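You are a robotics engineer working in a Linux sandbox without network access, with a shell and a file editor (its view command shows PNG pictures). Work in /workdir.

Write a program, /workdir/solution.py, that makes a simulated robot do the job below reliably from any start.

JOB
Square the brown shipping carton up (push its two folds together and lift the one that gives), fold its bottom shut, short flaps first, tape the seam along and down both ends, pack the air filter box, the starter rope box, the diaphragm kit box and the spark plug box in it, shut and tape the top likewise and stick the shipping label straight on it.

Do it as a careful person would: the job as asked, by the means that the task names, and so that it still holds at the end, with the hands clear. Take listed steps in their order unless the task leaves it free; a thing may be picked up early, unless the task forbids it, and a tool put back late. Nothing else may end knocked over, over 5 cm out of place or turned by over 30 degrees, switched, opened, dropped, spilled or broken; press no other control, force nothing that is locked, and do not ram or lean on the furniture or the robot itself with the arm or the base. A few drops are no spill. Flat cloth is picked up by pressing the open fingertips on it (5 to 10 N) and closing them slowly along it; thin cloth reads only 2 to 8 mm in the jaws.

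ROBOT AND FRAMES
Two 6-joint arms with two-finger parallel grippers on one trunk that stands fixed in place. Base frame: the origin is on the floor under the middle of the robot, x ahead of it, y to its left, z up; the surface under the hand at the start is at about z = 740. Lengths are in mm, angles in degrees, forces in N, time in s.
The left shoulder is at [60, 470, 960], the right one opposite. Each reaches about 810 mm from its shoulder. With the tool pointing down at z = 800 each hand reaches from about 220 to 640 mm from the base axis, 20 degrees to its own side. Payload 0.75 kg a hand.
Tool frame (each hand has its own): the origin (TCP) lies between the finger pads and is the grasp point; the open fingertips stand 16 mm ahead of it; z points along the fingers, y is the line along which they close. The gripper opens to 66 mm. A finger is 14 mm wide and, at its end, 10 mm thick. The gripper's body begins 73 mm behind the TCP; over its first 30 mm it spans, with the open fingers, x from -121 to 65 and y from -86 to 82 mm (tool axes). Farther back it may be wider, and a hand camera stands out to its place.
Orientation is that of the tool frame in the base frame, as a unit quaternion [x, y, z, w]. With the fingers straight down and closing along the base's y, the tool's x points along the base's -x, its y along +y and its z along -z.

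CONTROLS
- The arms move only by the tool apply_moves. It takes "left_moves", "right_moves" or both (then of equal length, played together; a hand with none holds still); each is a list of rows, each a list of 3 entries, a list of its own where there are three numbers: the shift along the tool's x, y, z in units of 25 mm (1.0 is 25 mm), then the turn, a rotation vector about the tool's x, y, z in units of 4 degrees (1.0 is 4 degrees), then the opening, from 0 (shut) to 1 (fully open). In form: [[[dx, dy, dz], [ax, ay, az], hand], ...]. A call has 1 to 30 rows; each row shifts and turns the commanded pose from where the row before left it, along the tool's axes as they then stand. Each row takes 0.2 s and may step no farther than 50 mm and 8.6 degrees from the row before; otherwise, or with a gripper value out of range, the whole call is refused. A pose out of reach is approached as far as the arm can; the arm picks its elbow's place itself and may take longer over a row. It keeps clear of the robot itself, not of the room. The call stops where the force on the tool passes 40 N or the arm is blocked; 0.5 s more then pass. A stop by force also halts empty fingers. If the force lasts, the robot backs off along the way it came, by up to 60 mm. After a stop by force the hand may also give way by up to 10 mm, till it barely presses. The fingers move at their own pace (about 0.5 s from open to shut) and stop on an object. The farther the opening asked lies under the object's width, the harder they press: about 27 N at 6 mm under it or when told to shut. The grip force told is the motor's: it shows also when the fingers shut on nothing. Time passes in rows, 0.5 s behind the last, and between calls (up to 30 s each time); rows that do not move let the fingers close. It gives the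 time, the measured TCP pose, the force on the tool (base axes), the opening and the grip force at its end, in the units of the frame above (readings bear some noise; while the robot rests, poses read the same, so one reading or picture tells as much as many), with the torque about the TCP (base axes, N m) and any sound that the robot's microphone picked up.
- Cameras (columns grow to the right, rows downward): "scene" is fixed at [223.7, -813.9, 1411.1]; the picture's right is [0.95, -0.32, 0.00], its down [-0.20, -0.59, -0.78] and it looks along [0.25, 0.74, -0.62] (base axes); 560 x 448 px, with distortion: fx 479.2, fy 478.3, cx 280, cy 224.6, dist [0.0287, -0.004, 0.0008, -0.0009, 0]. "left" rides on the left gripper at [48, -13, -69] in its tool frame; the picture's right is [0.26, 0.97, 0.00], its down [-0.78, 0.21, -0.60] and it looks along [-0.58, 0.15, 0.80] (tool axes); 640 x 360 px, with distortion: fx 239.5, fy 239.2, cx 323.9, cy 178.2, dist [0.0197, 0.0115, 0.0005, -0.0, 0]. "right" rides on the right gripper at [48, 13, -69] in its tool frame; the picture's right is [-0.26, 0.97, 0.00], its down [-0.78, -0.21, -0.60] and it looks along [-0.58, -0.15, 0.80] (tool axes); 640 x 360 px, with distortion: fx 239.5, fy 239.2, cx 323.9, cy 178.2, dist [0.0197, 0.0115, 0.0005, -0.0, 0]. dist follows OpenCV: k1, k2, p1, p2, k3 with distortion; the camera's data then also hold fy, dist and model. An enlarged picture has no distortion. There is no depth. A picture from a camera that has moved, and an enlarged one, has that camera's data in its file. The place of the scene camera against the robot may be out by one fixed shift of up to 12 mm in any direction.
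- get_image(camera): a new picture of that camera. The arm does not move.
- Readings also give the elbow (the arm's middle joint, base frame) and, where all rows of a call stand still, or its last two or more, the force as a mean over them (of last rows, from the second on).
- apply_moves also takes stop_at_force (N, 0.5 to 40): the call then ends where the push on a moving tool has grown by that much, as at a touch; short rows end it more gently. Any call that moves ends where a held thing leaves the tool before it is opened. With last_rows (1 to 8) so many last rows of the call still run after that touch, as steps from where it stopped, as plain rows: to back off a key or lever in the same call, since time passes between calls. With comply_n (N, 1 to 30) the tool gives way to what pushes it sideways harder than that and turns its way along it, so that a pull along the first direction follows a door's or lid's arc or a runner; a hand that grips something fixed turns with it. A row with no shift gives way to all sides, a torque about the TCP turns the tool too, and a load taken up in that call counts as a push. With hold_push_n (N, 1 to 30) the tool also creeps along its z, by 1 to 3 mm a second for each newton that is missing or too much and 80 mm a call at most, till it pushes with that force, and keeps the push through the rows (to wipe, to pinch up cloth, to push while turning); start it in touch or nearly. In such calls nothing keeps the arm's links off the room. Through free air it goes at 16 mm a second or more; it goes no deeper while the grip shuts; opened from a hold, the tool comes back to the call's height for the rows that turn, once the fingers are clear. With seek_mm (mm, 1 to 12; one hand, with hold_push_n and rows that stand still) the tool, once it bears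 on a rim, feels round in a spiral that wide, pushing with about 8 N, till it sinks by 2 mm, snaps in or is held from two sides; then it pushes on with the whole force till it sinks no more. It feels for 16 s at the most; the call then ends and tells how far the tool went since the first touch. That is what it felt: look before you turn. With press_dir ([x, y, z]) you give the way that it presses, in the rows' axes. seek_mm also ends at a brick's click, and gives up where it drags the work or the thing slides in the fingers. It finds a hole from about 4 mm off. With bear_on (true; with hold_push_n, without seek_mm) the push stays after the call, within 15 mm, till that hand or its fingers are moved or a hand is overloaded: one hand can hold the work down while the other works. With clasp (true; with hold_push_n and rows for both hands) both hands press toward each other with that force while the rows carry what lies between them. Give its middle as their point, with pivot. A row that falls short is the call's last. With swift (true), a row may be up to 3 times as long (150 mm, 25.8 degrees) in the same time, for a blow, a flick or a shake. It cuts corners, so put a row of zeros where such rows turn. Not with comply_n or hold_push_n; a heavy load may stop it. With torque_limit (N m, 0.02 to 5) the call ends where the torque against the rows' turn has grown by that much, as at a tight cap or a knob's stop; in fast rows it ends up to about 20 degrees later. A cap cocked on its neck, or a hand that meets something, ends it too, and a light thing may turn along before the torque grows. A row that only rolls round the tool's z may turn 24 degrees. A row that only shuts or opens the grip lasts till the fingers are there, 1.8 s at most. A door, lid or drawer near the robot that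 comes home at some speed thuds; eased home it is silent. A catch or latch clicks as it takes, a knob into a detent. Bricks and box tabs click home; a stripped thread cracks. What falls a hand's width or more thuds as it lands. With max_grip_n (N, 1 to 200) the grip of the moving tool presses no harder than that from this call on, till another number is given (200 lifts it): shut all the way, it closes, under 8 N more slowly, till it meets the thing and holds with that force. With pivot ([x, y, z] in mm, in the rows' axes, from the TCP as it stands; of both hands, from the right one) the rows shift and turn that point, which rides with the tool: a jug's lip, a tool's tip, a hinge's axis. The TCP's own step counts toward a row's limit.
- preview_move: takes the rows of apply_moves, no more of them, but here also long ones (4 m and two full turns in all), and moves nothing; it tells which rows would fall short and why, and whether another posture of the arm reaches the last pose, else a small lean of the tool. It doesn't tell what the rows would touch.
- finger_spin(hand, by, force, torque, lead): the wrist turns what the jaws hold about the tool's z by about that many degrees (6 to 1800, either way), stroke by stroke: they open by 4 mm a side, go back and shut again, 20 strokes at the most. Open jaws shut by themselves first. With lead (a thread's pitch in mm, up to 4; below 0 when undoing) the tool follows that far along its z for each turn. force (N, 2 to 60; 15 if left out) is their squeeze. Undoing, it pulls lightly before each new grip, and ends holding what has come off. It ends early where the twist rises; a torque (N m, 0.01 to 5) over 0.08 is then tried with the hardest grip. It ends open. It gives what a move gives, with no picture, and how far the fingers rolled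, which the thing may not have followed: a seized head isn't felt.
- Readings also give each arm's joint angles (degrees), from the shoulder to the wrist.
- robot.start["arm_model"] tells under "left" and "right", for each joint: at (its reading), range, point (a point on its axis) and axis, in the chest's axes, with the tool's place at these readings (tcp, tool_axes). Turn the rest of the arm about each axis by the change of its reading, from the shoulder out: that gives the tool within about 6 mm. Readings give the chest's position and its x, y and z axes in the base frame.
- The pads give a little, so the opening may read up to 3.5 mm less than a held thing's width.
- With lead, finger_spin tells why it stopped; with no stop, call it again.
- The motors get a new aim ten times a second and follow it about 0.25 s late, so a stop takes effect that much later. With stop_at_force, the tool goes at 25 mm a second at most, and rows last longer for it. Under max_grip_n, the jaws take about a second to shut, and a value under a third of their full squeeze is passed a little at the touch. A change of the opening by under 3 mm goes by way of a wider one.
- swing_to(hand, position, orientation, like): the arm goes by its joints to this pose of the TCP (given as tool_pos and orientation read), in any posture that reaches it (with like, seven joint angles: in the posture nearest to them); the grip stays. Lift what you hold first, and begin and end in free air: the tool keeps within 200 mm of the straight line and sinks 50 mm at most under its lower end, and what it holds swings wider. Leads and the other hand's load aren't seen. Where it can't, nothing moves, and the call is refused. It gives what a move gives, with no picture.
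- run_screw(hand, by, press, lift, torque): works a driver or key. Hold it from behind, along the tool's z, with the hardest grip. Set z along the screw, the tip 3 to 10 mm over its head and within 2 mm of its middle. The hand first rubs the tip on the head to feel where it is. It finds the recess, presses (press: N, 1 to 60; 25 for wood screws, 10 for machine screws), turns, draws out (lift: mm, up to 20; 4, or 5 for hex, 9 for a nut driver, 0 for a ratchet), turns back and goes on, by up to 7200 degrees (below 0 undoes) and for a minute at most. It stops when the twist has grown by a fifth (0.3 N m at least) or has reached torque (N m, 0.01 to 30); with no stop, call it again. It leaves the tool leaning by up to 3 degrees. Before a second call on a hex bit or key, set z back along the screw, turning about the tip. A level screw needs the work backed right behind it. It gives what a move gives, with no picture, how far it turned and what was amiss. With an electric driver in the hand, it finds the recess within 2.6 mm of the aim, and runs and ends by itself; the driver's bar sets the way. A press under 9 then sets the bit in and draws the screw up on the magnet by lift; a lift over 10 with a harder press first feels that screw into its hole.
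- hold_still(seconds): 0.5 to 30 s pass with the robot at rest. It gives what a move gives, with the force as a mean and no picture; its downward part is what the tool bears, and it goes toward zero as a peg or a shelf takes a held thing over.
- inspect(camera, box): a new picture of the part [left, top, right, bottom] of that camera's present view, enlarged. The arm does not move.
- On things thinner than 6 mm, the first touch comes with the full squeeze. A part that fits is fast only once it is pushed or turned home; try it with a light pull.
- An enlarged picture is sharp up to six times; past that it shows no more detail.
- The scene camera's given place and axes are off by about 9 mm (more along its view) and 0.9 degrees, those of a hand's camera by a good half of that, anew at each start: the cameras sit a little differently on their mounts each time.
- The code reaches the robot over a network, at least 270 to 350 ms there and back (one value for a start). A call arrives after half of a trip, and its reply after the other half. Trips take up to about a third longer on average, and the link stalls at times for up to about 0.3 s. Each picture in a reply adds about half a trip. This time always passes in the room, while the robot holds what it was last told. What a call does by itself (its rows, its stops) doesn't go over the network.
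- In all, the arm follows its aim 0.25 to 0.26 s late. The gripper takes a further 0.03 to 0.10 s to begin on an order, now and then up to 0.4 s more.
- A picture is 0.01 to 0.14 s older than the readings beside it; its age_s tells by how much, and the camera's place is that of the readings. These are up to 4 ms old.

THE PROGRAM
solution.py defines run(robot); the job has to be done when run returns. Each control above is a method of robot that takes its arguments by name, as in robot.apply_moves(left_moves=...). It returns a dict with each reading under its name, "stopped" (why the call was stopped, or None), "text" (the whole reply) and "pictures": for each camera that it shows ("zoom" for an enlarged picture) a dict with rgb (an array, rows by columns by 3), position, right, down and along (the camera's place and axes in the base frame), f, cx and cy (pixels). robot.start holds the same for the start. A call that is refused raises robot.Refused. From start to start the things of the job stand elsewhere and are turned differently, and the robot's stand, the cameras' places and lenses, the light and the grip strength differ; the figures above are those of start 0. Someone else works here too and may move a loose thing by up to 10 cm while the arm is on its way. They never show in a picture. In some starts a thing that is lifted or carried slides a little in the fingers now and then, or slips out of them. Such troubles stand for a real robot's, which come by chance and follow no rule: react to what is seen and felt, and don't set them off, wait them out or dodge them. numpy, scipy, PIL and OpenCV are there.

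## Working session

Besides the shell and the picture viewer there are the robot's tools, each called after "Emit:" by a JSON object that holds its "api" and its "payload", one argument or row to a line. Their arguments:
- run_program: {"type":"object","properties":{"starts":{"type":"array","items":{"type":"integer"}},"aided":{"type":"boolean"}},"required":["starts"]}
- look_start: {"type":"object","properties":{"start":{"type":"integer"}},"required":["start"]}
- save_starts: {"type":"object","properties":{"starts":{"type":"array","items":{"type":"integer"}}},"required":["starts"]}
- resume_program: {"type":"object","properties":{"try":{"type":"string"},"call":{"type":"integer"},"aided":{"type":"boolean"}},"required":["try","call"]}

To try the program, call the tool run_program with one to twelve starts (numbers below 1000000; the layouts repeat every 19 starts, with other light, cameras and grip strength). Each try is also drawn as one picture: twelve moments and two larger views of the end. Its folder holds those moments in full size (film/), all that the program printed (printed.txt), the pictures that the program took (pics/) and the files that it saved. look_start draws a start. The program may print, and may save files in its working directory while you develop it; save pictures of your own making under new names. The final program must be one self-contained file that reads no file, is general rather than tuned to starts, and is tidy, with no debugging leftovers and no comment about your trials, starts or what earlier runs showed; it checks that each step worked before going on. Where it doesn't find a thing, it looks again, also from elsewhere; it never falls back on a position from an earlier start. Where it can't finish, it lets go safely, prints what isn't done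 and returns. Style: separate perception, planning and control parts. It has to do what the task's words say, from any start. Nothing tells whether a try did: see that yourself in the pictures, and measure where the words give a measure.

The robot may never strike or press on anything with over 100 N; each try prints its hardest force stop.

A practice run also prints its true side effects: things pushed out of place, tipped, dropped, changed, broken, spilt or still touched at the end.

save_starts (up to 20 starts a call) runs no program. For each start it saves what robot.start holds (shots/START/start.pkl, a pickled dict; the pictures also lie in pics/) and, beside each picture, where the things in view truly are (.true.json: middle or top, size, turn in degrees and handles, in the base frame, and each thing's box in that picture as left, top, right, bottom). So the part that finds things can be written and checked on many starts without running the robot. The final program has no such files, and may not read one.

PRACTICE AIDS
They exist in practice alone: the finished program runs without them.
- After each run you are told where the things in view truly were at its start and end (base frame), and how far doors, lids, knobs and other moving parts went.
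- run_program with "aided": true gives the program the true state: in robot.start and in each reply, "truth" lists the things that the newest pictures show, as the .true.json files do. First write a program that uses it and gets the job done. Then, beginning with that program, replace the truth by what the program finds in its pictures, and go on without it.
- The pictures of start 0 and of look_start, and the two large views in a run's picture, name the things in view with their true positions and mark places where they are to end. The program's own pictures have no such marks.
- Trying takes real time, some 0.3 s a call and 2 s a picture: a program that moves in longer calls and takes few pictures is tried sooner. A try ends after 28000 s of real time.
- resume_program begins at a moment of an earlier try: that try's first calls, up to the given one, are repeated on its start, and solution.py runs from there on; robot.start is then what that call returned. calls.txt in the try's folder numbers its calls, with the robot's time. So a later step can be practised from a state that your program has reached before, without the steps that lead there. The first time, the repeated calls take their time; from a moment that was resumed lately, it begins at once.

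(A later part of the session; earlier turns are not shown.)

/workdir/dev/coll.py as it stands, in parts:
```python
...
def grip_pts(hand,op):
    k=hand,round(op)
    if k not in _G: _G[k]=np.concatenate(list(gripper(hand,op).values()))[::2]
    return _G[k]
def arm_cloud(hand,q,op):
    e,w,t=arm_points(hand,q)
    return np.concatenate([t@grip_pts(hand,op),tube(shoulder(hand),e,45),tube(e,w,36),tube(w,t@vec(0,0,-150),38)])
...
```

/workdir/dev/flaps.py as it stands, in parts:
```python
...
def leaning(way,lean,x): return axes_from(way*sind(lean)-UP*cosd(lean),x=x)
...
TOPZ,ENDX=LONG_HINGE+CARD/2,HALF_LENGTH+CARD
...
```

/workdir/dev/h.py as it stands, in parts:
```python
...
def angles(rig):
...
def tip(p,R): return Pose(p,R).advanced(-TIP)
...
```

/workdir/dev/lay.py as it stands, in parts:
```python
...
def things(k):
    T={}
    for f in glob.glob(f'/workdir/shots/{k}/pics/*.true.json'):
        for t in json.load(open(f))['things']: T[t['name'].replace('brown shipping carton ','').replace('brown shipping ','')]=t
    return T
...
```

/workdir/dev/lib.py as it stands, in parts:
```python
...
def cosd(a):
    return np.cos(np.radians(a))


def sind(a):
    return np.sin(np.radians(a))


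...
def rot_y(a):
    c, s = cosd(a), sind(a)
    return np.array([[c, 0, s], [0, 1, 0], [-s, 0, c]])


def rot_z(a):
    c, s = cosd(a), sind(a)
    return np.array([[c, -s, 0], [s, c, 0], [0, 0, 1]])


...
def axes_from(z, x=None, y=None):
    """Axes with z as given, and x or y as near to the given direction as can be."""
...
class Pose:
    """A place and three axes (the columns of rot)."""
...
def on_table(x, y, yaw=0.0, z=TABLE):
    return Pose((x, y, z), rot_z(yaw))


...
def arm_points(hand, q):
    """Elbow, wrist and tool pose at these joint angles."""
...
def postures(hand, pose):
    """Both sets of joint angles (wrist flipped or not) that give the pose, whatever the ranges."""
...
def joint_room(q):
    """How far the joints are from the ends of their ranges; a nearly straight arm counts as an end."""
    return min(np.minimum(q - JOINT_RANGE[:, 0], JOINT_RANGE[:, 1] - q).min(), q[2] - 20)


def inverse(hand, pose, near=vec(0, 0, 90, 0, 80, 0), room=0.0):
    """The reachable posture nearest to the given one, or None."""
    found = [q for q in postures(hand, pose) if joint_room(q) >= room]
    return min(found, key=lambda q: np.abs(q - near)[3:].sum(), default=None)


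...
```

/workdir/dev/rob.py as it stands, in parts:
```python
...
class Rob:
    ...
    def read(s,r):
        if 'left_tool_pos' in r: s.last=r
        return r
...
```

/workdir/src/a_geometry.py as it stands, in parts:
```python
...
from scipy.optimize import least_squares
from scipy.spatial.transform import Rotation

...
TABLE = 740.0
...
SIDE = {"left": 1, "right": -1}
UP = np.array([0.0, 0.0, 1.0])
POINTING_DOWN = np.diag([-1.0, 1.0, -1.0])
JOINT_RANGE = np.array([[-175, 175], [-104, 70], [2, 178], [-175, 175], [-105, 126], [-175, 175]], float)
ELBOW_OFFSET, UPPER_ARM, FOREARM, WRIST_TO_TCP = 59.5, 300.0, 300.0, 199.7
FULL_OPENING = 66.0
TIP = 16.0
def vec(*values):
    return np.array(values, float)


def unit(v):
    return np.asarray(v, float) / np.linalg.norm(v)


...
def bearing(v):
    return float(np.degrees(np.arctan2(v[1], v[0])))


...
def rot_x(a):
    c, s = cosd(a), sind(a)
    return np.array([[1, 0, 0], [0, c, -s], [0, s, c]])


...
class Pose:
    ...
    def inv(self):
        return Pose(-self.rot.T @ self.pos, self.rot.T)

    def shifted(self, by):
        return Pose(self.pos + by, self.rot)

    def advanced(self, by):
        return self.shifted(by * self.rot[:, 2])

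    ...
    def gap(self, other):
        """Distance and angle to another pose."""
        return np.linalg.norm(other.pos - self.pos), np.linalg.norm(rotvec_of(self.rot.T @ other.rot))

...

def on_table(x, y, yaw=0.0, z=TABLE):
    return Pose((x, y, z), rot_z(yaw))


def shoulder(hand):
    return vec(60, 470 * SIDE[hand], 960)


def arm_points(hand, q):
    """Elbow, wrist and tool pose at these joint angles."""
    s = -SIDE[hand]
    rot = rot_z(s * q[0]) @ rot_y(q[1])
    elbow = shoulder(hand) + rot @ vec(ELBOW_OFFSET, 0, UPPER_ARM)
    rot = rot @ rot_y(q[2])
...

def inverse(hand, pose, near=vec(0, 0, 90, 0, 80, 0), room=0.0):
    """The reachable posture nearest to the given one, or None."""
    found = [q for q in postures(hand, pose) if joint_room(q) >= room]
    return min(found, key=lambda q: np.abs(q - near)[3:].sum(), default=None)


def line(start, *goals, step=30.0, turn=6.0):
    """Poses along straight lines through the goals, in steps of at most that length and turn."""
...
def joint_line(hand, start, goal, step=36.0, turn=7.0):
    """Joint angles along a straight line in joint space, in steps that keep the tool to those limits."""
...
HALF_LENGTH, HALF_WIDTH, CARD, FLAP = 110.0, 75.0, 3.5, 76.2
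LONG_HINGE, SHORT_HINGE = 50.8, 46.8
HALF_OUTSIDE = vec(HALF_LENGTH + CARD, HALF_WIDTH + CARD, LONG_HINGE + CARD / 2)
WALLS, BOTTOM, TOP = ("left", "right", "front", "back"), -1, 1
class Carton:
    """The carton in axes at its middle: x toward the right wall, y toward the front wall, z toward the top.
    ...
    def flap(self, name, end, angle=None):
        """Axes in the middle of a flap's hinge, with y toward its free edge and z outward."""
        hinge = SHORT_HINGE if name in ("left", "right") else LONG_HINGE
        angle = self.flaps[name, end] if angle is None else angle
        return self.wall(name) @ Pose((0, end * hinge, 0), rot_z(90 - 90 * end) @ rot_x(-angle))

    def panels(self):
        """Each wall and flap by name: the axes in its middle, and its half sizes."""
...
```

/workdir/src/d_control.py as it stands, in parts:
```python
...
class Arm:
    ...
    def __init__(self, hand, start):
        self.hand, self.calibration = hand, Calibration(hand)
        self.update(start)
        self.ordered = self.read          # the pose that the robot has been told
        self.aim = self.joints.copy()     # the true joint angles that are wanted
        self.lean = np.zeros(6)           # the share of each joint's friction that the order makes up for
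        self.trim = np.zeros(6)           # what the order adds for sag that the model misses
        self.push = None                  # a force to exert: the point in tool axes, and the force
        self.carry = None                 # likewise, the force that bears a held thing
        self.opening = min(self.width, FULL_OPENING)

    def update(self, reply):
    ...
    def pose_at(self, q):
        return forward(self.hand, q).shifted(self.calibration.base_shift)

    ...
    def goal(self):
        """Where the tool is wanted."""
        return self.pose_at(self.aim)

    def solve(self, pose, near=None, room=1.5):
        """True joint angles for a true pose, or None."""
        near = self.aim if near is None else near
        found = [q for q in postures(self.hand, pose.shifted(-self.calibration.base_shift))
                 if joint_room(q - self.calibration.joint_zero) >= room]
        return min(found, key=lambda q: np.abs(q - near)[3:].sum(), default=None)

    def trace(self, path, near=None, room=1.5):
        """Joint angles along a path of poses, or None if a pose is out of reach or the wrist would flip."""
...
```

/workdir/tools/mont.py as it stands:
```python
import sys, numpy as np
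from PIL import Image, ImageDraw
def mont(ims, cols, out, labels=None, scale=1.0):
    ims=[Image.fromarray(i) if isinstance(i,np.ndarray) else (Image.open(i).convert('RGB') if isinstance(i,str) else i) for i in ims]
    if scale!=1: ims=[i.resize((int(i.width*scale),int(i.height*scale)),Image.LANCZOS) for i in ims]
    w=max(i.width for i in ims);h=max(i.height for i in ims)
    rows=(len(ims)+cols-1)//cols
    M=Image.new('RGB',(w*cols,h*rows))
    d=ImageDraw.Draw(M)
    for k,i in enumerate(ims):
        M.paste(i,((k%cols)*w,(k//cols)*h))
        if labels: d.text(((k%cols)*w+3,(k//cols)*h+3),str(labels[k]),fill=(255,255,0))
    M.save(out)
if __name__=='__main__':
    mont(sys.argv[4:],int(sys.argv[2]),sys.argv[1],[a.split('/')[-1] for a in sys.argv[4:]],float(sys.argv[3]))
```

View /workdir/start0/pics/000_scene.png

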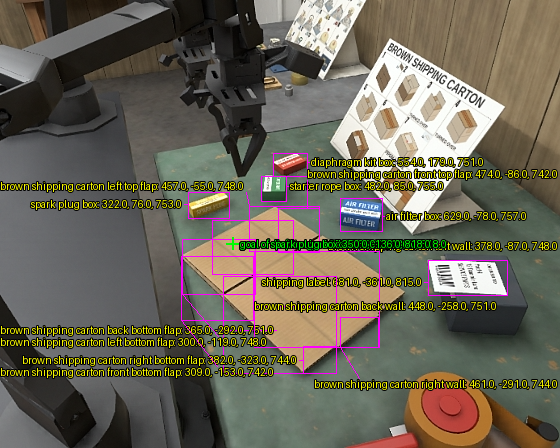

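```bash
cd /workdir/dev; cat > t.py <<'E'
from flaps import *
import flaps,coll,itertools
def grip(psi,x): return Pose((x,-17,-10),rot_y(-psi)@POINTING_DOWN)
def gunp(x,z,al): return Pose((x,0,z),axes_from(-Y,x=-UP*cosd(al)+X*sind(al)))@Pose((-141.5,51,0))
def hold2(x,az,lean,roll=0,y=55):
    way=rot_z(az)@(-Y); return tip(vec(x,y,TOPZ),leaning(way,lean,way)@rot_z(roll))
def path(a0,ae): return [(ENDX+12,TOPZ-52,a0),(ENDX+12,TOPZ,a0),(ENDX,TOPZ+12,-15),(40,TOPZ+12,0),(-40,TOPZ+12,10),(-ENDX,TOPZ+12,25),(-ENDX-12,TOPZ,ae),(-ENDX-12,TOPZ-52,ae)]
def right(P,th,zc,G,a0,ae):
    S=on_table(*P,th,zc); q=vec(45,8,130,-100,75,0); qs=[]
    for p in path(a0,ae):
        q=inverse('right',S@gunp(*p)@G,q,-60)
        if q is None: return None
        qs.append(q)
    return np.array(qs)
if __name__=='__main__':
  for P,th in(((435,-15),-55),((440,0),-50),((430,-30),-60)):
    for zc,a0 in((866.5,-45),(792.6,-25)):
      for psi,gx in((0,-50),(-12,-58)):
        qs=right(P,th,zc,grip(psi,gx),a0,58); W=np.array([arm_points('right',q)[1] for q in qs])
        print(P,th,zc,psi,'min',qs.min(0),'max',qs.max(0),'wend',W[-1],W[-2])
E
python3 t.py
```

```text
(435, -15) -55 866.5 0 min [  16.4   10.5   46.2 -151.4  -49.5 -153.9] max [ 83.5  56.  108.7 -12.5  50.3 -26. ] wend [124.8  97.3 997.4] [ 124.8   97.3 1049.4]
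(435, -15) -55 866.5 -12 min [  19.9   14.1   57.2 -162.2   42.  -116.2] max [ 81.2  53.  109.4 178.2  59.2  51.8] wend [144.7  76.5 979.6] [ 144.7   76.5 1031.6]
(435, -15) -55 792.6 0 min [  23.1   17.5   49.6 -159.7   38.5 -124.4] max [ 83.5  63.4 111.9 171.1  53.1  37. ] wend [124.8  97.3 923.5] [124.8  97.3 975.5]
(435, -15) -55 792.6 -12 min [  25.3   22.2   58.2 -165.2   46.7 -105.8] max [ 81.2  61.1 112.  178.5  67.1  29. ] wend [144.7  76.5 905.7] [144.7  76.5 957.7]
(440, 0) -50 866.5 0 min [  17.3   13.6   53.4 -164.9  -46.6 -142. ] max [ 83.7  52.6  98.9 -25.4  46.9 -13.9] wend [121.2  84.8 997.4] [ 121.2   84.8 1049.4]
(440, 0) -50 866.5 -12 min [  20.4   17.1   62.2  -14.8  -55.  -155.9] max [ 81.2  50.6 100.9  54.1 -39.2 172. ] wend [142.8  65.8 979.6] [ 142.8   65.8 1031.6]
(440, 0) -50 792.6 0 min [ 23.2  20.3  56.4  10.2 -49.7  29.6] max [ 83.7  60.2 104.7 161.7  49.7 171.6] wend [121.2  84.8 923.5] [121.2  84.8 975.5]
(440, 0) -50 792.6 -12 min [  25.3   24.8   63.1 -172.7   44.8  -99.1] max [ 81.2  58.9 105.1 171.7  62.8  33.7] wend [142.8  65.8 905.7] [142.8  65.8 957.7]
(430, -30) -60 866.5 0 min [  15.8    5.6   37.5 -140.5  -52.5 -165. ] max [ 83.   60.  117.8   0.   53.9 -35.2] wend [130.8 108.9 997.4] [ 130.8  108.9 1049.4]
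(430, -30) -60 866.5 -12 min [  19.6    9.6   51.9 -173.8   45.  -122.5] max [ 80.9  55.5 118.1 177.9  63.5  47.2] wend [148.8  86.4 979.6] [ 148.8   86.4 1031.6]
(430, -30) -60 792.6 0 min [  23.3   14.    41.8 -180.    42.1 -130.3] max [ 83.   67.2 119.9 172.   56.6  31.1] wend [130.8 108.9 923.5] [130.8 108.9 975.5]
(430, -30) -60 792.6 -12 min [  25.6   19.1   53.  -179.2   48.9 -111.9] max [  80.9   63.6  119.2 -120.7   71.5   25.1] wend [148.8  86.4 905.7] [148.8  86.4 957.7]
```

```bash
cd /workdir/dev; cat > t1.py <<'E'
from t import *
import sys
def dense(a0,ae):
    p=np.array(path(a0,ae),float); return [tuple(a+(b-a)*k) for a,b in zip(p,p[1:]) for k in(0,.5)]+[tuple(p[-1])]
for P,th in(((425,-28),-63),((430,-25),-60)):
  S=on_table(*P,th,866.5); G=grip(-12,-58); q=vec(25,20,110,-170,55,20); C=[]
  for p in dense(-35,56)[6:]:
    q=inverse('right',S@gunp(*p)@G,q,-60); C+=[S@gunp(*p)@coll.GUNP,coll.arm_cloud('right',q,22)]
  tree=coll.cKDTree(np.concatenate(C)); res=[]
  for x,y,az,lean,roll in itertools.product((-70,-50,-30,0),(50,60),(20,35,50),(45,55,65),(0,90,180,270)):
    for ql in postures('left',S@hold2(x,az,lean,roll,y)):
      if joint_room(ql)<6 or ql[4]<0: continue
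      L=coll.arm_cloud('left',ql,0); d=tree.query(L[::2],distance_upper_bound=80)[0]; n=len(coll.grip_pts('left',0))//2
      res.append((round(d[n:].min()),round(d[:n].min()),x,y,az,lean,roll,ql.round()))
  print(P,th)
  for x in(-70,-50,-30,0):
    for r in sorted([r for r in res if r[2]==x and r[1]>12],key=lambda r:-r[0])[:40:8]: print(r)
E
time python3 t1.py
```

```text
(425, -28) -63
(29, 20, -70, 60, 50, 65, 0, array([27., 36., 85., 74., 66., 65.]))
(23, 29, -70, 60, 35, 65, 90, array([ 26.,  46.,  67.,  66.,  82., -21.]))
(17, 19, -70, 50, 35, 55, 0, array([29., 42., 68., 57., 78., 74.]))
(13, 27, -70, 60, 35, 45, 0, array([31., 41., 63., 46., 78., 82.]))
(10, 20, -70, 50, 20, 65, 270, array([ 28.,  57.,  45.,  62.,  98., 163.]))
(22, 20, -50, 60, 50, 65, 0, array([28., 39., 79., 74., 66., 68.]))
(10, 30, -50, 60, 35, 65, 0, array([27., 49., 60., 66., 82., 72.]))
(8, 20, -50, 50, 35, 65, 0, array([28., 48., 63., 67., 81., 71.]))
(3, 21, -50, 50, 20, 55, 90, array([31., 61., 32., 54., 99., -9.]))
(14, 20, -30, 60, 50, 65, 0, array([29., 42., 74., 73., 65., 71.]))
(4, 20, -30, 50, 35, 65, 0, array([30., 52., 55., 66., 82., 75.]))
(2, 14, -30, 50, 35, 45, 180, array([ 34.,  49.,  48.,  45.,  80., -91.]))
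(6, 20, 0, 60, 50, 65, 0, array([31., 47., 64., 71., 65., 77.]))
(2, 13, 0, 50, 35, 45, 180, array([ 35.,  60.,  27.,  45.,  87., -83.]))
(1, 29, 0, 60, 35, 55, 90, array([32., 62., 30., 55., 86.,  1.]))
(430, -25) -60
(40, 20, -70, 60, 50, 65, 0, array([27., 35., 88., 76., 63., 64.]))
(37, 29, -70, 60, 35, 65, 90, array([ 26.,  43.,  71.,  67.,  79., -23.]))
(31, 19, -70, 50, 35, 55, 0, array([29., 40., 72., 58., 75., 74.]))
(26, 27, -70, 60, 35, 45, 0, array([31., 39., 67., 47., 75., 82.]))
(23, 20, -70, 50, 20, 65, 270, array([ 27.,  54.,  51.,  62.,  95., 161.]))
(34, 20, -50, 60, 50, 65, 0, array([28., 37., 83., 76., 63., 67.]))
(23, 19, -50, 50, 35, 55, 0, array([30., 43., 65., 57., 76., 77.]))
(23, 29, -50, 60, 35, 55, 0, array([29., 45., 63., 57., 77., 78.]))
(19, 19, -50, 50, 20, 65, 0, array([28., 59., 41., 63., 96., 76.]))
(13, 14, -50, 50, 35, 45, 180, array([ 33.,  42.,  62.,  47.,  75., -95.]))
(27, 20, -30, 60, 50, 65, 0, array([29., 40., 77., 75., 63., 70.]))
(15, 20, -30, 50, 35, 65, 0, array([29., 50., 60., 67., 78., 74.]))
(6, 19, -30, 50, 35, 55, 90, array([31., 48., 57., 57., 77., -9.]))
(16, 20, 0, 60, 50, 65, 0, array([31., 45., 68., 73., 62., 76.]))
(8, 19, 0, 50, 35, 65, 90, array([31., 57., 46., 66., 80., -9.]))
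(2, 17, 0, 50, 35, 45, 0, array([35., 56., 36., 45., 82., 96.]))
real	0m10.495s
user	0m10.035s
sys	0m0.265s
```

```bash
cd /workdir/dev; cat > t2.py <<'E'
from lay import *
print({k:v for k,v in things(0)['carton leaflet'].items()})
print({k:v for k,v in things(0)['shipping label'].items()})
print(list(things(14)))
for k in range(19):
    T=things(k); t=T.get('carton leaflet')
    print(k,t and ([int(v) for v in t['centre']],t['yaw'],t.get('tilt')),' '.join(f"{n[:3]}{[int(v) for v in T[n]['centre'][:2]]+[int(T[n]['yaw'])]}" for n in ('air filter box','starter rope box','diaphragm kit box','spark plug box','red tape gun') if n in T))
E
python3 t2.py; python3 lay.py >/dev/null
```

```text
Traceback (most recent call last):
  File "/workdir/dev/t2.py", line 2, in <module>
    print({k:v for k,v in things(0)['carton leaflet'].items()})
                          ~~~~~~~~~^^^^^^^^^^^^^^^^^^
KeyError: 'carton leaflet'
```

View /workdir/v/a.png

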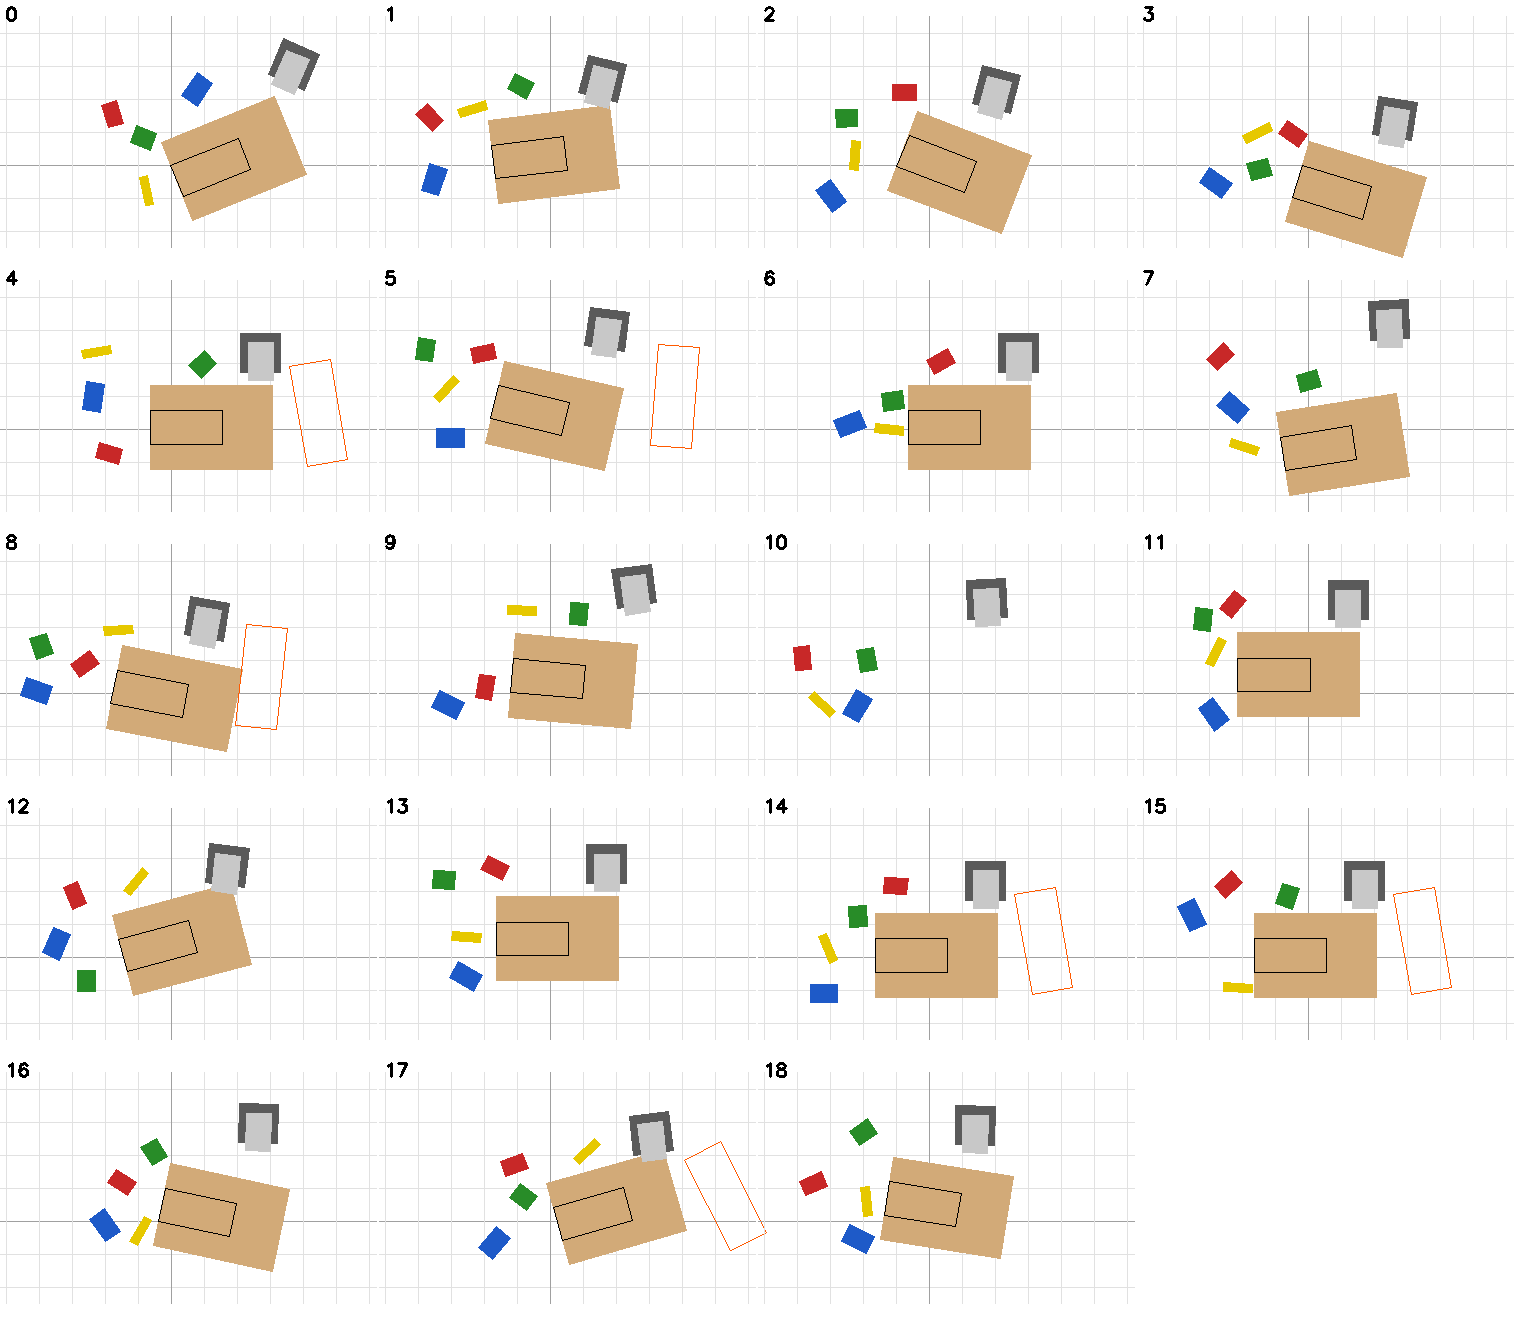

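```bash
cd /workdir; ls shots/4/pics; python3 tools/mont.py v/a.png 4 0.75 $(for k in 1 3 4 6 8 9 11 12 13 15 17 18; do ls shots/$k/pics/*scene.png; done)
```

```text
000_left.json
000_left.png
000_left.true.json
000_right.json
000_right.png
000_right.true.json
000_scene.json
000_scene.png
000_scene.true.json
```

View /workdir/v/a.png

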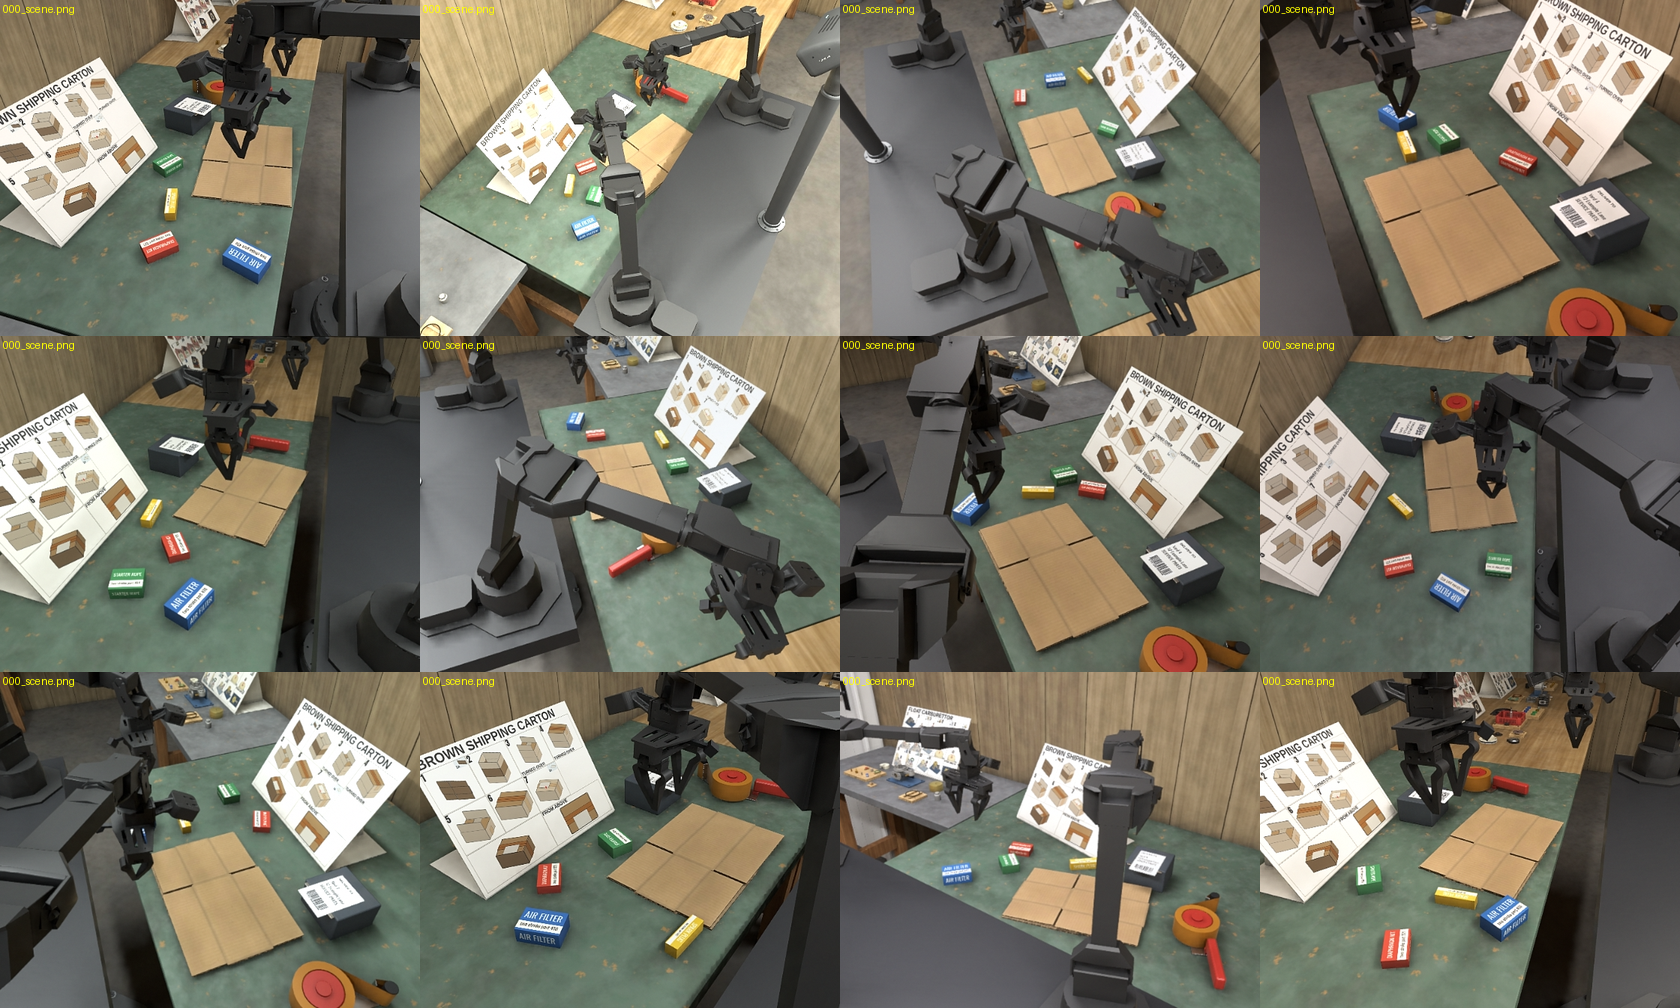

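```bash
cd /workdir; python3 - <<'E'
import re
s=open('src/a_geometry.py').read()
s=s.replace('''UP = np.array([0.0, 0.0, 1.0])
''','''X, Y, UP = np.eye(3)
''')
s=s.replace('''def on_table(x, y, yaw=0.0, z=TABLE):
    return Pose((x, y, z), rot_z(yaw))
''','''def on_table(x, y, yaw=0.0, z=TABLE):
    return Pose((x, y, z), rot_z(yaw))


def corners(half):
    return np.array(list(itertools.product((-1, 1), repeat=3))) * half


def off_block(points, pose, half):
    """How far the points are outside a block with those half sizes; below 0 inside it."""
    over = np.abs((points - pose.pos) @ pose.rot) - half
    return np.linalg.norm(np.maximum(over, 0), axis=-1) + np.minimum(over.max(-1), 0)
''')
s+='''
    def points(self):
        """The corners of all its panels."""
        return np.concatenate([pose @ corners(half) for pose, half in self.panels().values()])

    def moved(self, pose):
        return Carton(pose, self.corner, self.flaps)

    @property
    def upper_end(self):
        return TOP if self.pose.rot[2, 2] > 0 else BOTTOM

    @property
    def standing(self):
        """Level axes in the middle of the carton that stands on one of its ends."""
        return Pose(self.pose.pos, rot_z(self.pose.yaw))

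    def upper_flaps(self):
        """The flaps of the upper end, by where they are as seen from the robot."""
        end = self.upper_end
        far, near = ("front", "back") if end == TOP else ("back", "front")
        return {"left": ("left", end), "right": ("right", end), "far": (far, end), "near": (near, end)}

    def set_upper(self, **angles):
        self.flaps.update({self.upper_flaps()[place]: angle for place, angle in angles.items()})


# The tape gun, in axes at its middle as it lies: x from the handle to the roller, y toward the roll.
GUN_LEVEL, GUN_WEIGHT = TABLE + 29, 4.5
GUN_MASS_CENTRE, ROLL, ROLL_RADIUS, ROLLER, ROLLER_RADIUS = vec(30, 0, 0), vec(35.5, 8.5, 0), 55.0, vec(141.5, -51, 0), 12.0
HANDLE, HANDLE_HALF = vec(-88.5, -17, 0), vec(65, 11, 15)

# Half sizes of the boxes, and of the label, whose y points along it into its feeder.
BOXES = {"air filter box": vec(42, 28, 17), "starter rope box": vec(33, 27, 15),
         "diaphragm kit box": vec(36, 24, 11), "spark plug box": vec(44, 13, 13)}
LABEL_LEVEL, LABEL_HALF = TABLE + 75, vec(38, 57, 0)
FEEDER, FEEDER_HALF = vec(0, 32, -37.5), vec(60, 59, 37.5)
'''
open('src/a_geometry.py','w').write(s)
E
cat > src/e_plan.py <<'E'


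# ======================================================================================
# Planning: free space and routes
# ======================================================================================

def tip_at(point, axes):
    """The tool pose whose fingertips' middle is at that point."""
    return Pose(point, axes).advanced(-TIP)


def leaning(way, lean, x):
    """Tool axes that point down and lean by so much toward that level way."""
    return axes_from(way * sind(lean) - UP * cosd(lean), x=x)


def gripper_points(opening):
    """Points on the gripper's outside, in tool axes, the fingertips' eight first."""
    half = opening / 2
    tips = [(x, s * (half + y), TIP) for x in (-4, 4) for y in (0, 5) for s in (1, -1)]
    fingers = [(k * x, s * (half + y * t), z) for x, t, z in ((16, 14, -12), (29, 22, -40))
               for k in (1, -1) for y in (0, 1) for s in (1, -1)]
    rail = [(x, y, z) for x in (-23, 23) for y in (-84, -42, 0, 42, 84) for z in (-73, -98)]
    cameras = ([(68, y, z) for y in (-30, 0, 30) for z in (-66, -95)] +
               [(x, y, z) for x in (-70, -121) for y in (-22, 22) for z in (-100, -145)])
    return np.array(tips + fingers + rail + cameras, float)


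def arm_balls(hand, q, opening, load=()):
    """Balls that stand for the arm, its gripper and the points (in tool axes) of what it holds."""
    elbow, wrist, tool = arm_points(hand, q)
    points = tool @ np.concatenate([gripper_points(opening), np.reshape(load, (-1, 3))])
    links = np.concatenate([np.linspace(tool @ vec(0, 0, -115), wrist, 4), np.linspace(wrist, elbow, 9)[1:],
                            np.linspace(elbow, shoulder(hand), 8)[1:]])
    return np.concatenate([points, links]), np.r_[np.zeros(len(points)), np.full(len(links), 40.0)]


def trunk_room(hand, q):
    """How far the wrist and the hand are from where the robot stops them near its own trunk."""
    _, wrist, tool = arm_points(hand, q)
    return min(np.hypot(point[0] - 10, point[2] - 805) - radius
               for point, radius in ((wrist, 172), (tool @ vec(0, 0, -100), 205)))


class Space:
    """What the arms must keep clear of: the table, blocks (each a pose and half sizes) and each other."""

    def __init__(self, blocks, arms=()):
        self.middles = np.array([pose.pos for pose, _ in blocks]).reshape(-1, 1, 3)
        self.axes = np.array([pose.rot for pose, _ in blocks]).reshape(-1, 3, 3)
        self.halves = np.array([half for _, half in blocks]).reshape(-1, 1, 3)
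        self.arms = {arm.hand: arm_balls(arm.hand, arm.aim, arm.opening, arm.load) for arm in arms}

    def off(self, points):
        """Each point's distance from the nearest block."""
        over = np.abs((points - self.middles) @ self.axes) - self.halves
        off = np.linalg.norm(np.maximum(over, 0), axis=2) + np.minimum(over.max(2), 0)
        return off.min(0, initial=500.0)

    def clearance(self, arm, q, opening=None, load=None, skip=0):
        """The arm's least distance from anything, leaving out so many of its first points."""
        points, radii = arm_balls(arm.hand, q, arm.opening if opening is None else opening, arm.load if load is None else load)
        points, radii = points[skip:], radii[skip:]
        least = (np.minimum(self.off(points), points[:, 2] - TABLE) - radii).min()
        for hand, (others, other_radii) in self.arms.items():
            if hand != arm.hand:
                least = min(least, (cdist(points, others) - radii[:, None] - other_radii).min() - 25)
        return min(least, trunk_room(arm.hand, q) + 20)


def lifted(arm, q, by):
    """The posture with the tool straight over its place, by so much or as far as it goes."""
    for _ in range(int(by // 30)):
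        higher = arm.solve(arm.pose_at(q).shifted(30 * UP), q)
        if higher is None or np.abs(higher - q).max() > 30:
            break
        q = higher
    return q


def rest_posture(hand):
    return inverse(hand, Pose((340, 480 * SIDE[hand], 1040), POINTING_DOWN))


def route(arm, goal, space, margin=30.0, opening=None):
    """A joint track to the goal posture that keeps the margin, or the most of it that its ends allow."""
    def clearance(q):
        return space.clearance(arm, q, opening)

    def track_via(*stations):
        stations = [arm.aim, *stations, goal]
        return [q for a, b in zip(stations, stations[1:]) if np.abs(a - b).max() > 0.01 for q in joint_line(arm.hand, a, b)]

    def candidates():
        yield ()
        for first, last in ((60, 60), (0, 120), (120, 0), (120, 120), (210, 210)):
            yield lifted(arm, arm.aim, first), lifted(arm, goal, last)
        dice = np.random.default_rng(0)
        for spread in np.linspace(8, 45, 70):
            ends = lifted(arm, arm.aim, dice.choice((0, 60, 150))), lifted(arm, goal, dice.choice((0, 60, 150)))
            middle = np.mean(ends, axis=0) + spread * (dice.normal(size=6) * (0.6, 0.6, 0.6, 1, 1, 1) - (0, 0.7, 0, 0, 0, 0))
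            if joint_room(middle) > 6:
                yield ends[0], middle, ends[1]

    ends = [(arm.pose_at(q), clearance(q)) for q in (arm.aim, goal)]

    def shortfall(q):
        tool = arm.pose_at(q)
        return min(margin, *(room - 3 + 0.2 * np.dot(tool.gap(end), (1, 2)) for end, room in ends)) - clearance(q)

    best, least = None, 0.6 * margin
    for stations in candidates():
        track, worst = track_via(*stations) or [goal], 0.0
        for q in track:
            worst = max(worst, shortfall(q))
            if worst >= least:
                break
        if worst < least:
            best, least = track, worst
        if least <= 0:
            break
    return best


# ======================================================================================
# Planning: where to look from
# ======================================================================================

def camera_mount(hand):
    s = SIDE[hand]
    return Pose((48, -13 * s, -70), axes_from((-0.574, 0.154 * s, 0.804), x=(0.259 * s, 0.966, 0)))


def looking_at(hand, target, distance, azimuth, dip, roll=0.0):
    """The tool pose whose camera sees the target from that far, looking that way and so far down.

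    With no roll the fingers point below the line of sight; at 180 they point above it.
    """
    along = rot_z(azimuth) @ rot_y(dip) @ X
    axes = axes_from(along, x=rot_z(azimuth) @ Y) @ rot_z(roll)
    return Pose(target - distance * along, axes) @ camera_mount(hand).inv()


# Distance, azimuth against the line from the shoulder, dip and roll of the calibration pictures.
CALIBRATION_VIEWS = ((340, -60, 55, -120), (340, 0, 45, -60), (340, 60, 45, -90), (340, 10, 70, 0),
                     (340, 60, 45, 60), (400, 60, 45, 150), (340, 0, 45, 90))


def calibration_postures(arm, middle):
    """Postures of varied joint angles from which the hand's camera sees the flat carton."""
    s, toward = SIDE[arm.hand], middle - shoulder(arm.hand)
    found = []
    for distance, azimuth, dip, roll in CALIBRATION_VIEWS:
        for nearer in range(0, 200, 20):
            target = middle - nearer * unit(toward * (1, 1, 0))
            pose = looking_at(arm.hand, target, distance, bearing(toward) - s * azimuth, dip, -s * roll)
            q = inverse(arm.hand, pose, room=6)
            if q is not None and q[4] > 12 and abs(q[3]) < 110:
                found.append(q)
                break
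    return found


def viewpoint(arm, target, distance, azimuth, dip, space):
    """The free posture nearest to the wished one from which the camera sees the target, or None."""
    found = []
    for turn, tilt, roll in itertools.product((0, -15, 15, -30, 30), (0, 12, -12), range(-90, 91, 30)):
        q = arm.solve(looking_at(arm.hand, target, distance, azimuth + turn, min(dip + tilt, 89), roll), UPRIGHT_WRIST, room=5)
        if q is not None and abs(q[3]) < 125:
            found.append((abs(turn) + abs(tilt) + 0.15 * abs(roll) + 0.05 * np.abs(q - arm.aim).sum() + max(0, 20 - q[4]), q))
    return next((q for _, q in sorted(found, key=lambda pair: pair[0]) if space.clearance(arm, q) > 30), None)


# ======================================================================================
# Planning: carrying the carton between both hands
# ======================================================================================

CLASP_OPENING = 40.0


def carton_at(x, y, yaw, roll, flaps):
    """The square carton at rest on the table, rolled about its length: upright at 0, bottom up at 180."""
    carton = Carton(Pose((x, y, 0), rot_z(yaw) @ rot_x(roll)), 90.0, flaps)
    return carton.moved(carton.pose.shifted(UP * (TABLE - carton.points()[:, 2].min())))


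def carry_path(carton, goal):
    """Poses that lift the carton just clear of the table, take it over to the goal and set it down."""
    shape = carton.moved(Pose()).points()
    way = [carton.pose] + line(carton.pose, goal, step=20)
    rise = max(TABLE + 14 - (pose @ shape)[:, 2].min() + pose.pos[2] for pose in way)
    start, end = (Pose((*pose.pos[:2], rise), pose.rot) for pose in (carton.pose, goal))
    return line(carton.pose, start, end, goal.shifted(8 * UP), step=20) + line(goal.shifted(8 * UP), goal, step=4)


def clasp_pose(hand, carton, around, pitch, middle, back=0.0):
    """The tool pose, in the carton's axes, with both fingertips on the end wall at that (y, z).

    The wrist stands out from the carton's long axis toward "around" (0 is along y, 90 along z).
    """
    inward, out = SIDE[hand] * X, vec(0, cosd(around), sind(around))
    skew = -middle[0] * cosd(carton.corner)
    point = vec(skew, *middle) - inward * (HALF_OUTSIDE[0] + 4 * sind(pitch) + back)
    return tip_at(point, axes_from(inward * cosd(pitch) - out * sind(pitch), x=-out))


def plan_clasp(arms, carton, path, space):
    """The hold (around, pitch, middle) with which both arms best follow the carton's path, or None."""
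    up = unit((carton.pose.rot[2] + path[-1].rot[2])[1:])
    stations = [carton.pose] + path[::3] + path[-1:]
    best, most = None, 0.0
    for turn, pitch, offset in itertools.product(range(-60, 61, 15), (35, 45, 25), (1.0, 0.4)):
        around = bearing(up) + turn
        spread = np.abs(vec(sind(around), cosd(around))) * (CLASP_OPENING / 2 + 5)
        middle = offset * np.clip(45 * up, -(vec(62, 36) - spread), vec(62, 36) - spread)
        worst = 30 - 0.03 * abs(turn) - 0.1 * abs(pitch - 35) - (1 - offset)
        for arm in arms:
            hold, ready = (clasp_pose(arm.hand, carton, around, pitch, middle, back) for back in (0, 30))
            poses = [carton.pose @ ready] + [pose @ hold for pose in stations] + [path[-1] @ ready]
            track = arm.trace(poses, arm.solve(poses[0], UPRIGHT_WRIST, -90))
            if track is None:
                worst = -1
                break
            worst = min(worst, *(2 * joint_room(q) for q in track), *(abs(q[4]) for q in track))
            if worst > most:
                worst = min(worst, *(space.clearance(arm, q, CLASP_OPENING) for q in track))
        if worst > most:
            best, most = (around, pitch, middle), worst
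    return best


# ======================================================================================
# Planning: flaps and tape. Poses are in the standing carton's axes: x right, y away, z up.
# ======================================================================================

LID, END = HALF_OUTSIDE[2], HALF_OUTSIDE[0]
HOLDING = leaning(X, 16, -Y)
STRADDLE = 36.0


def on_flap(out, angle, radius, off=CARD / 2, along=0.0):
    """A point so far from the hinge of the flap on that side, and so far outside the middle of its card."""
    wall, hinge, sideways = (HALF_LENGTH, SHORT_HINGE, Y) if out[0] else (HALF_WIDTH, LONG_HINGE, X)
    return (out * (wall + CARD / 2 - radius * sind(angle) + off * cosd(angle)) +
            UP * (hinge + radius * cosd(angle) + off * sind(angle)) + along * sideways)


def folding_left(angle):
    """The open left hand pushes the left short flap with one finger; the other passes over it."""
    point = on_flap(-X, angle, np.interp(angle, (0, 60, 90), (60, 62, 66)), along=34)
    return tip_at(point + 34 * HOLDING[:, 1] * np.sign(HOLDING[0, 1]), HOLDING)


def holding_short(depth):
    """The open left hand has a finger on each short flap."""
    return tip_at(vec(7, 34, SHORT_HINGE - depth), HOLDING)


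def folding_right(angle):
    point = on_flap(X, angle, np.interp(angle, (0, 45, 100), (62, 56, 42)), 4, along=-5)
    return tip_at(point, leaning(rot_z(np.interp(angle, (0, 60), (-35, 0))) @ -X, 46, -X))


def folding_near(angle):
    """The open right hand pushes the near long flap with its upper finger; the lower ends on the wall."""
    axes = leaning(Y, 40, X)
    point = on_flap(-Y, angle, np.interp(angle, (0, 30, 60, 90), (66, 60, 50, 48)), np.interp(angle, (0, 50), (5.5, 2)), along=15)
    return tip_at(point - 33 * axes[:, 1] * np.sign(axes[2, 1]), axes)


def folding_far(angle):
    """The left hand pushes the far long flap with one finger; the other ends on the near flap."""
    point = on_flap(Y, angle, np.interp(angle, (0, 45, 90), (64, 62, 74.75 - STRADDLE / 2)), np.interp(angle, (0, 90), (2, 4)), along=-25)
    return tip_at(point - Y * (STRADDLE / 2 + np.interp(angle, (0, 90), (0, 2))), leaning(X, 46, X))


def holding_aside():
    """The shut left hand presses on the far flap, clear of the tape gun's way."""
    way = rot_z(-40) @ X
    return tip_at(vec(-58, 54, LID + 3), leaning(way, 60, way))


def spreading(hand, angle):
    """The shut hand pushes a long flap outward: the left one the far flap, the right one the near."""
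    s = SIDE[hand]
    return tip_at(on_flap(s * Y, angle, 58, -np.interp(angle, (-60, 0), (5, 7))), leaning(s * X, 45, -s * X))


GUN_GRIP = Pose((-62, HANDLE[1], -10), rot_y(12) @ POINTING_DOWN)
TAPE_LEG = 52.0


def gun_at(x, z, tilt, skew=0.0):
    """The gun with its roller's axis at (x, 0, z), travelling to the left; at tilt 0 it points straight down."""
    return Pose((x, 0, z), rot_z(skew) @ axes_from(-Y, x=X * sind(tilt) - UP * cosd(tilt))) @ Pose(-ROLLER)


def gun_points():
    """Points on the tape gun's outside."""
    turns = np.linspace(0, 360, 10, endpoint=False)
    rings = [middle + (radius * cosd(a), radius * sind(a), z) for middle, radius in ((ROLL, ROLL_RADIUS), (ROLLER, ROLLER_RADIUS))
             for a in turns for z in (-29, 29)]
    return np.concatenate([rings, HANDLE + corners(HANDLE_HALF)])
E
python3 - <<'E'
s=open('/workdir/src/a_geometry.py').read()
s=s.replace("from scipy.spatial.transform","from scipy.spatial.distance import cdist\nfrom scipy.spatial.transform")
s=s.replace("FULL_OPENING = 66.0","UPRIGHT_WRIST = np.array([0, 0, 90, 0, 80, 0], float)\nFULL_OPENING = 66.0")
s=s.replace("near=vec(0, 0, 90, 0, 80, 0)","near=UPRIGHT_WRIST")
open('/workdir/src/a_geometry.py','w').write(s)
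s=open('/workdir/src/d_control.py').read()
s=s.replace('''        self.opening = min(self.width, FULL_OPENING)
''','''        self.load = ()                    # points on the held thing, in tool axes
        self.opening = min(self.width, FULL_OPENING)
''')
open('/workdir/src/d_control.py','w').write(s)
E
cat tools/build.sh
```

```text
#!/bin/bash
cd /workdir; cat src/[a-z]_*.py > dev/lib.py
```

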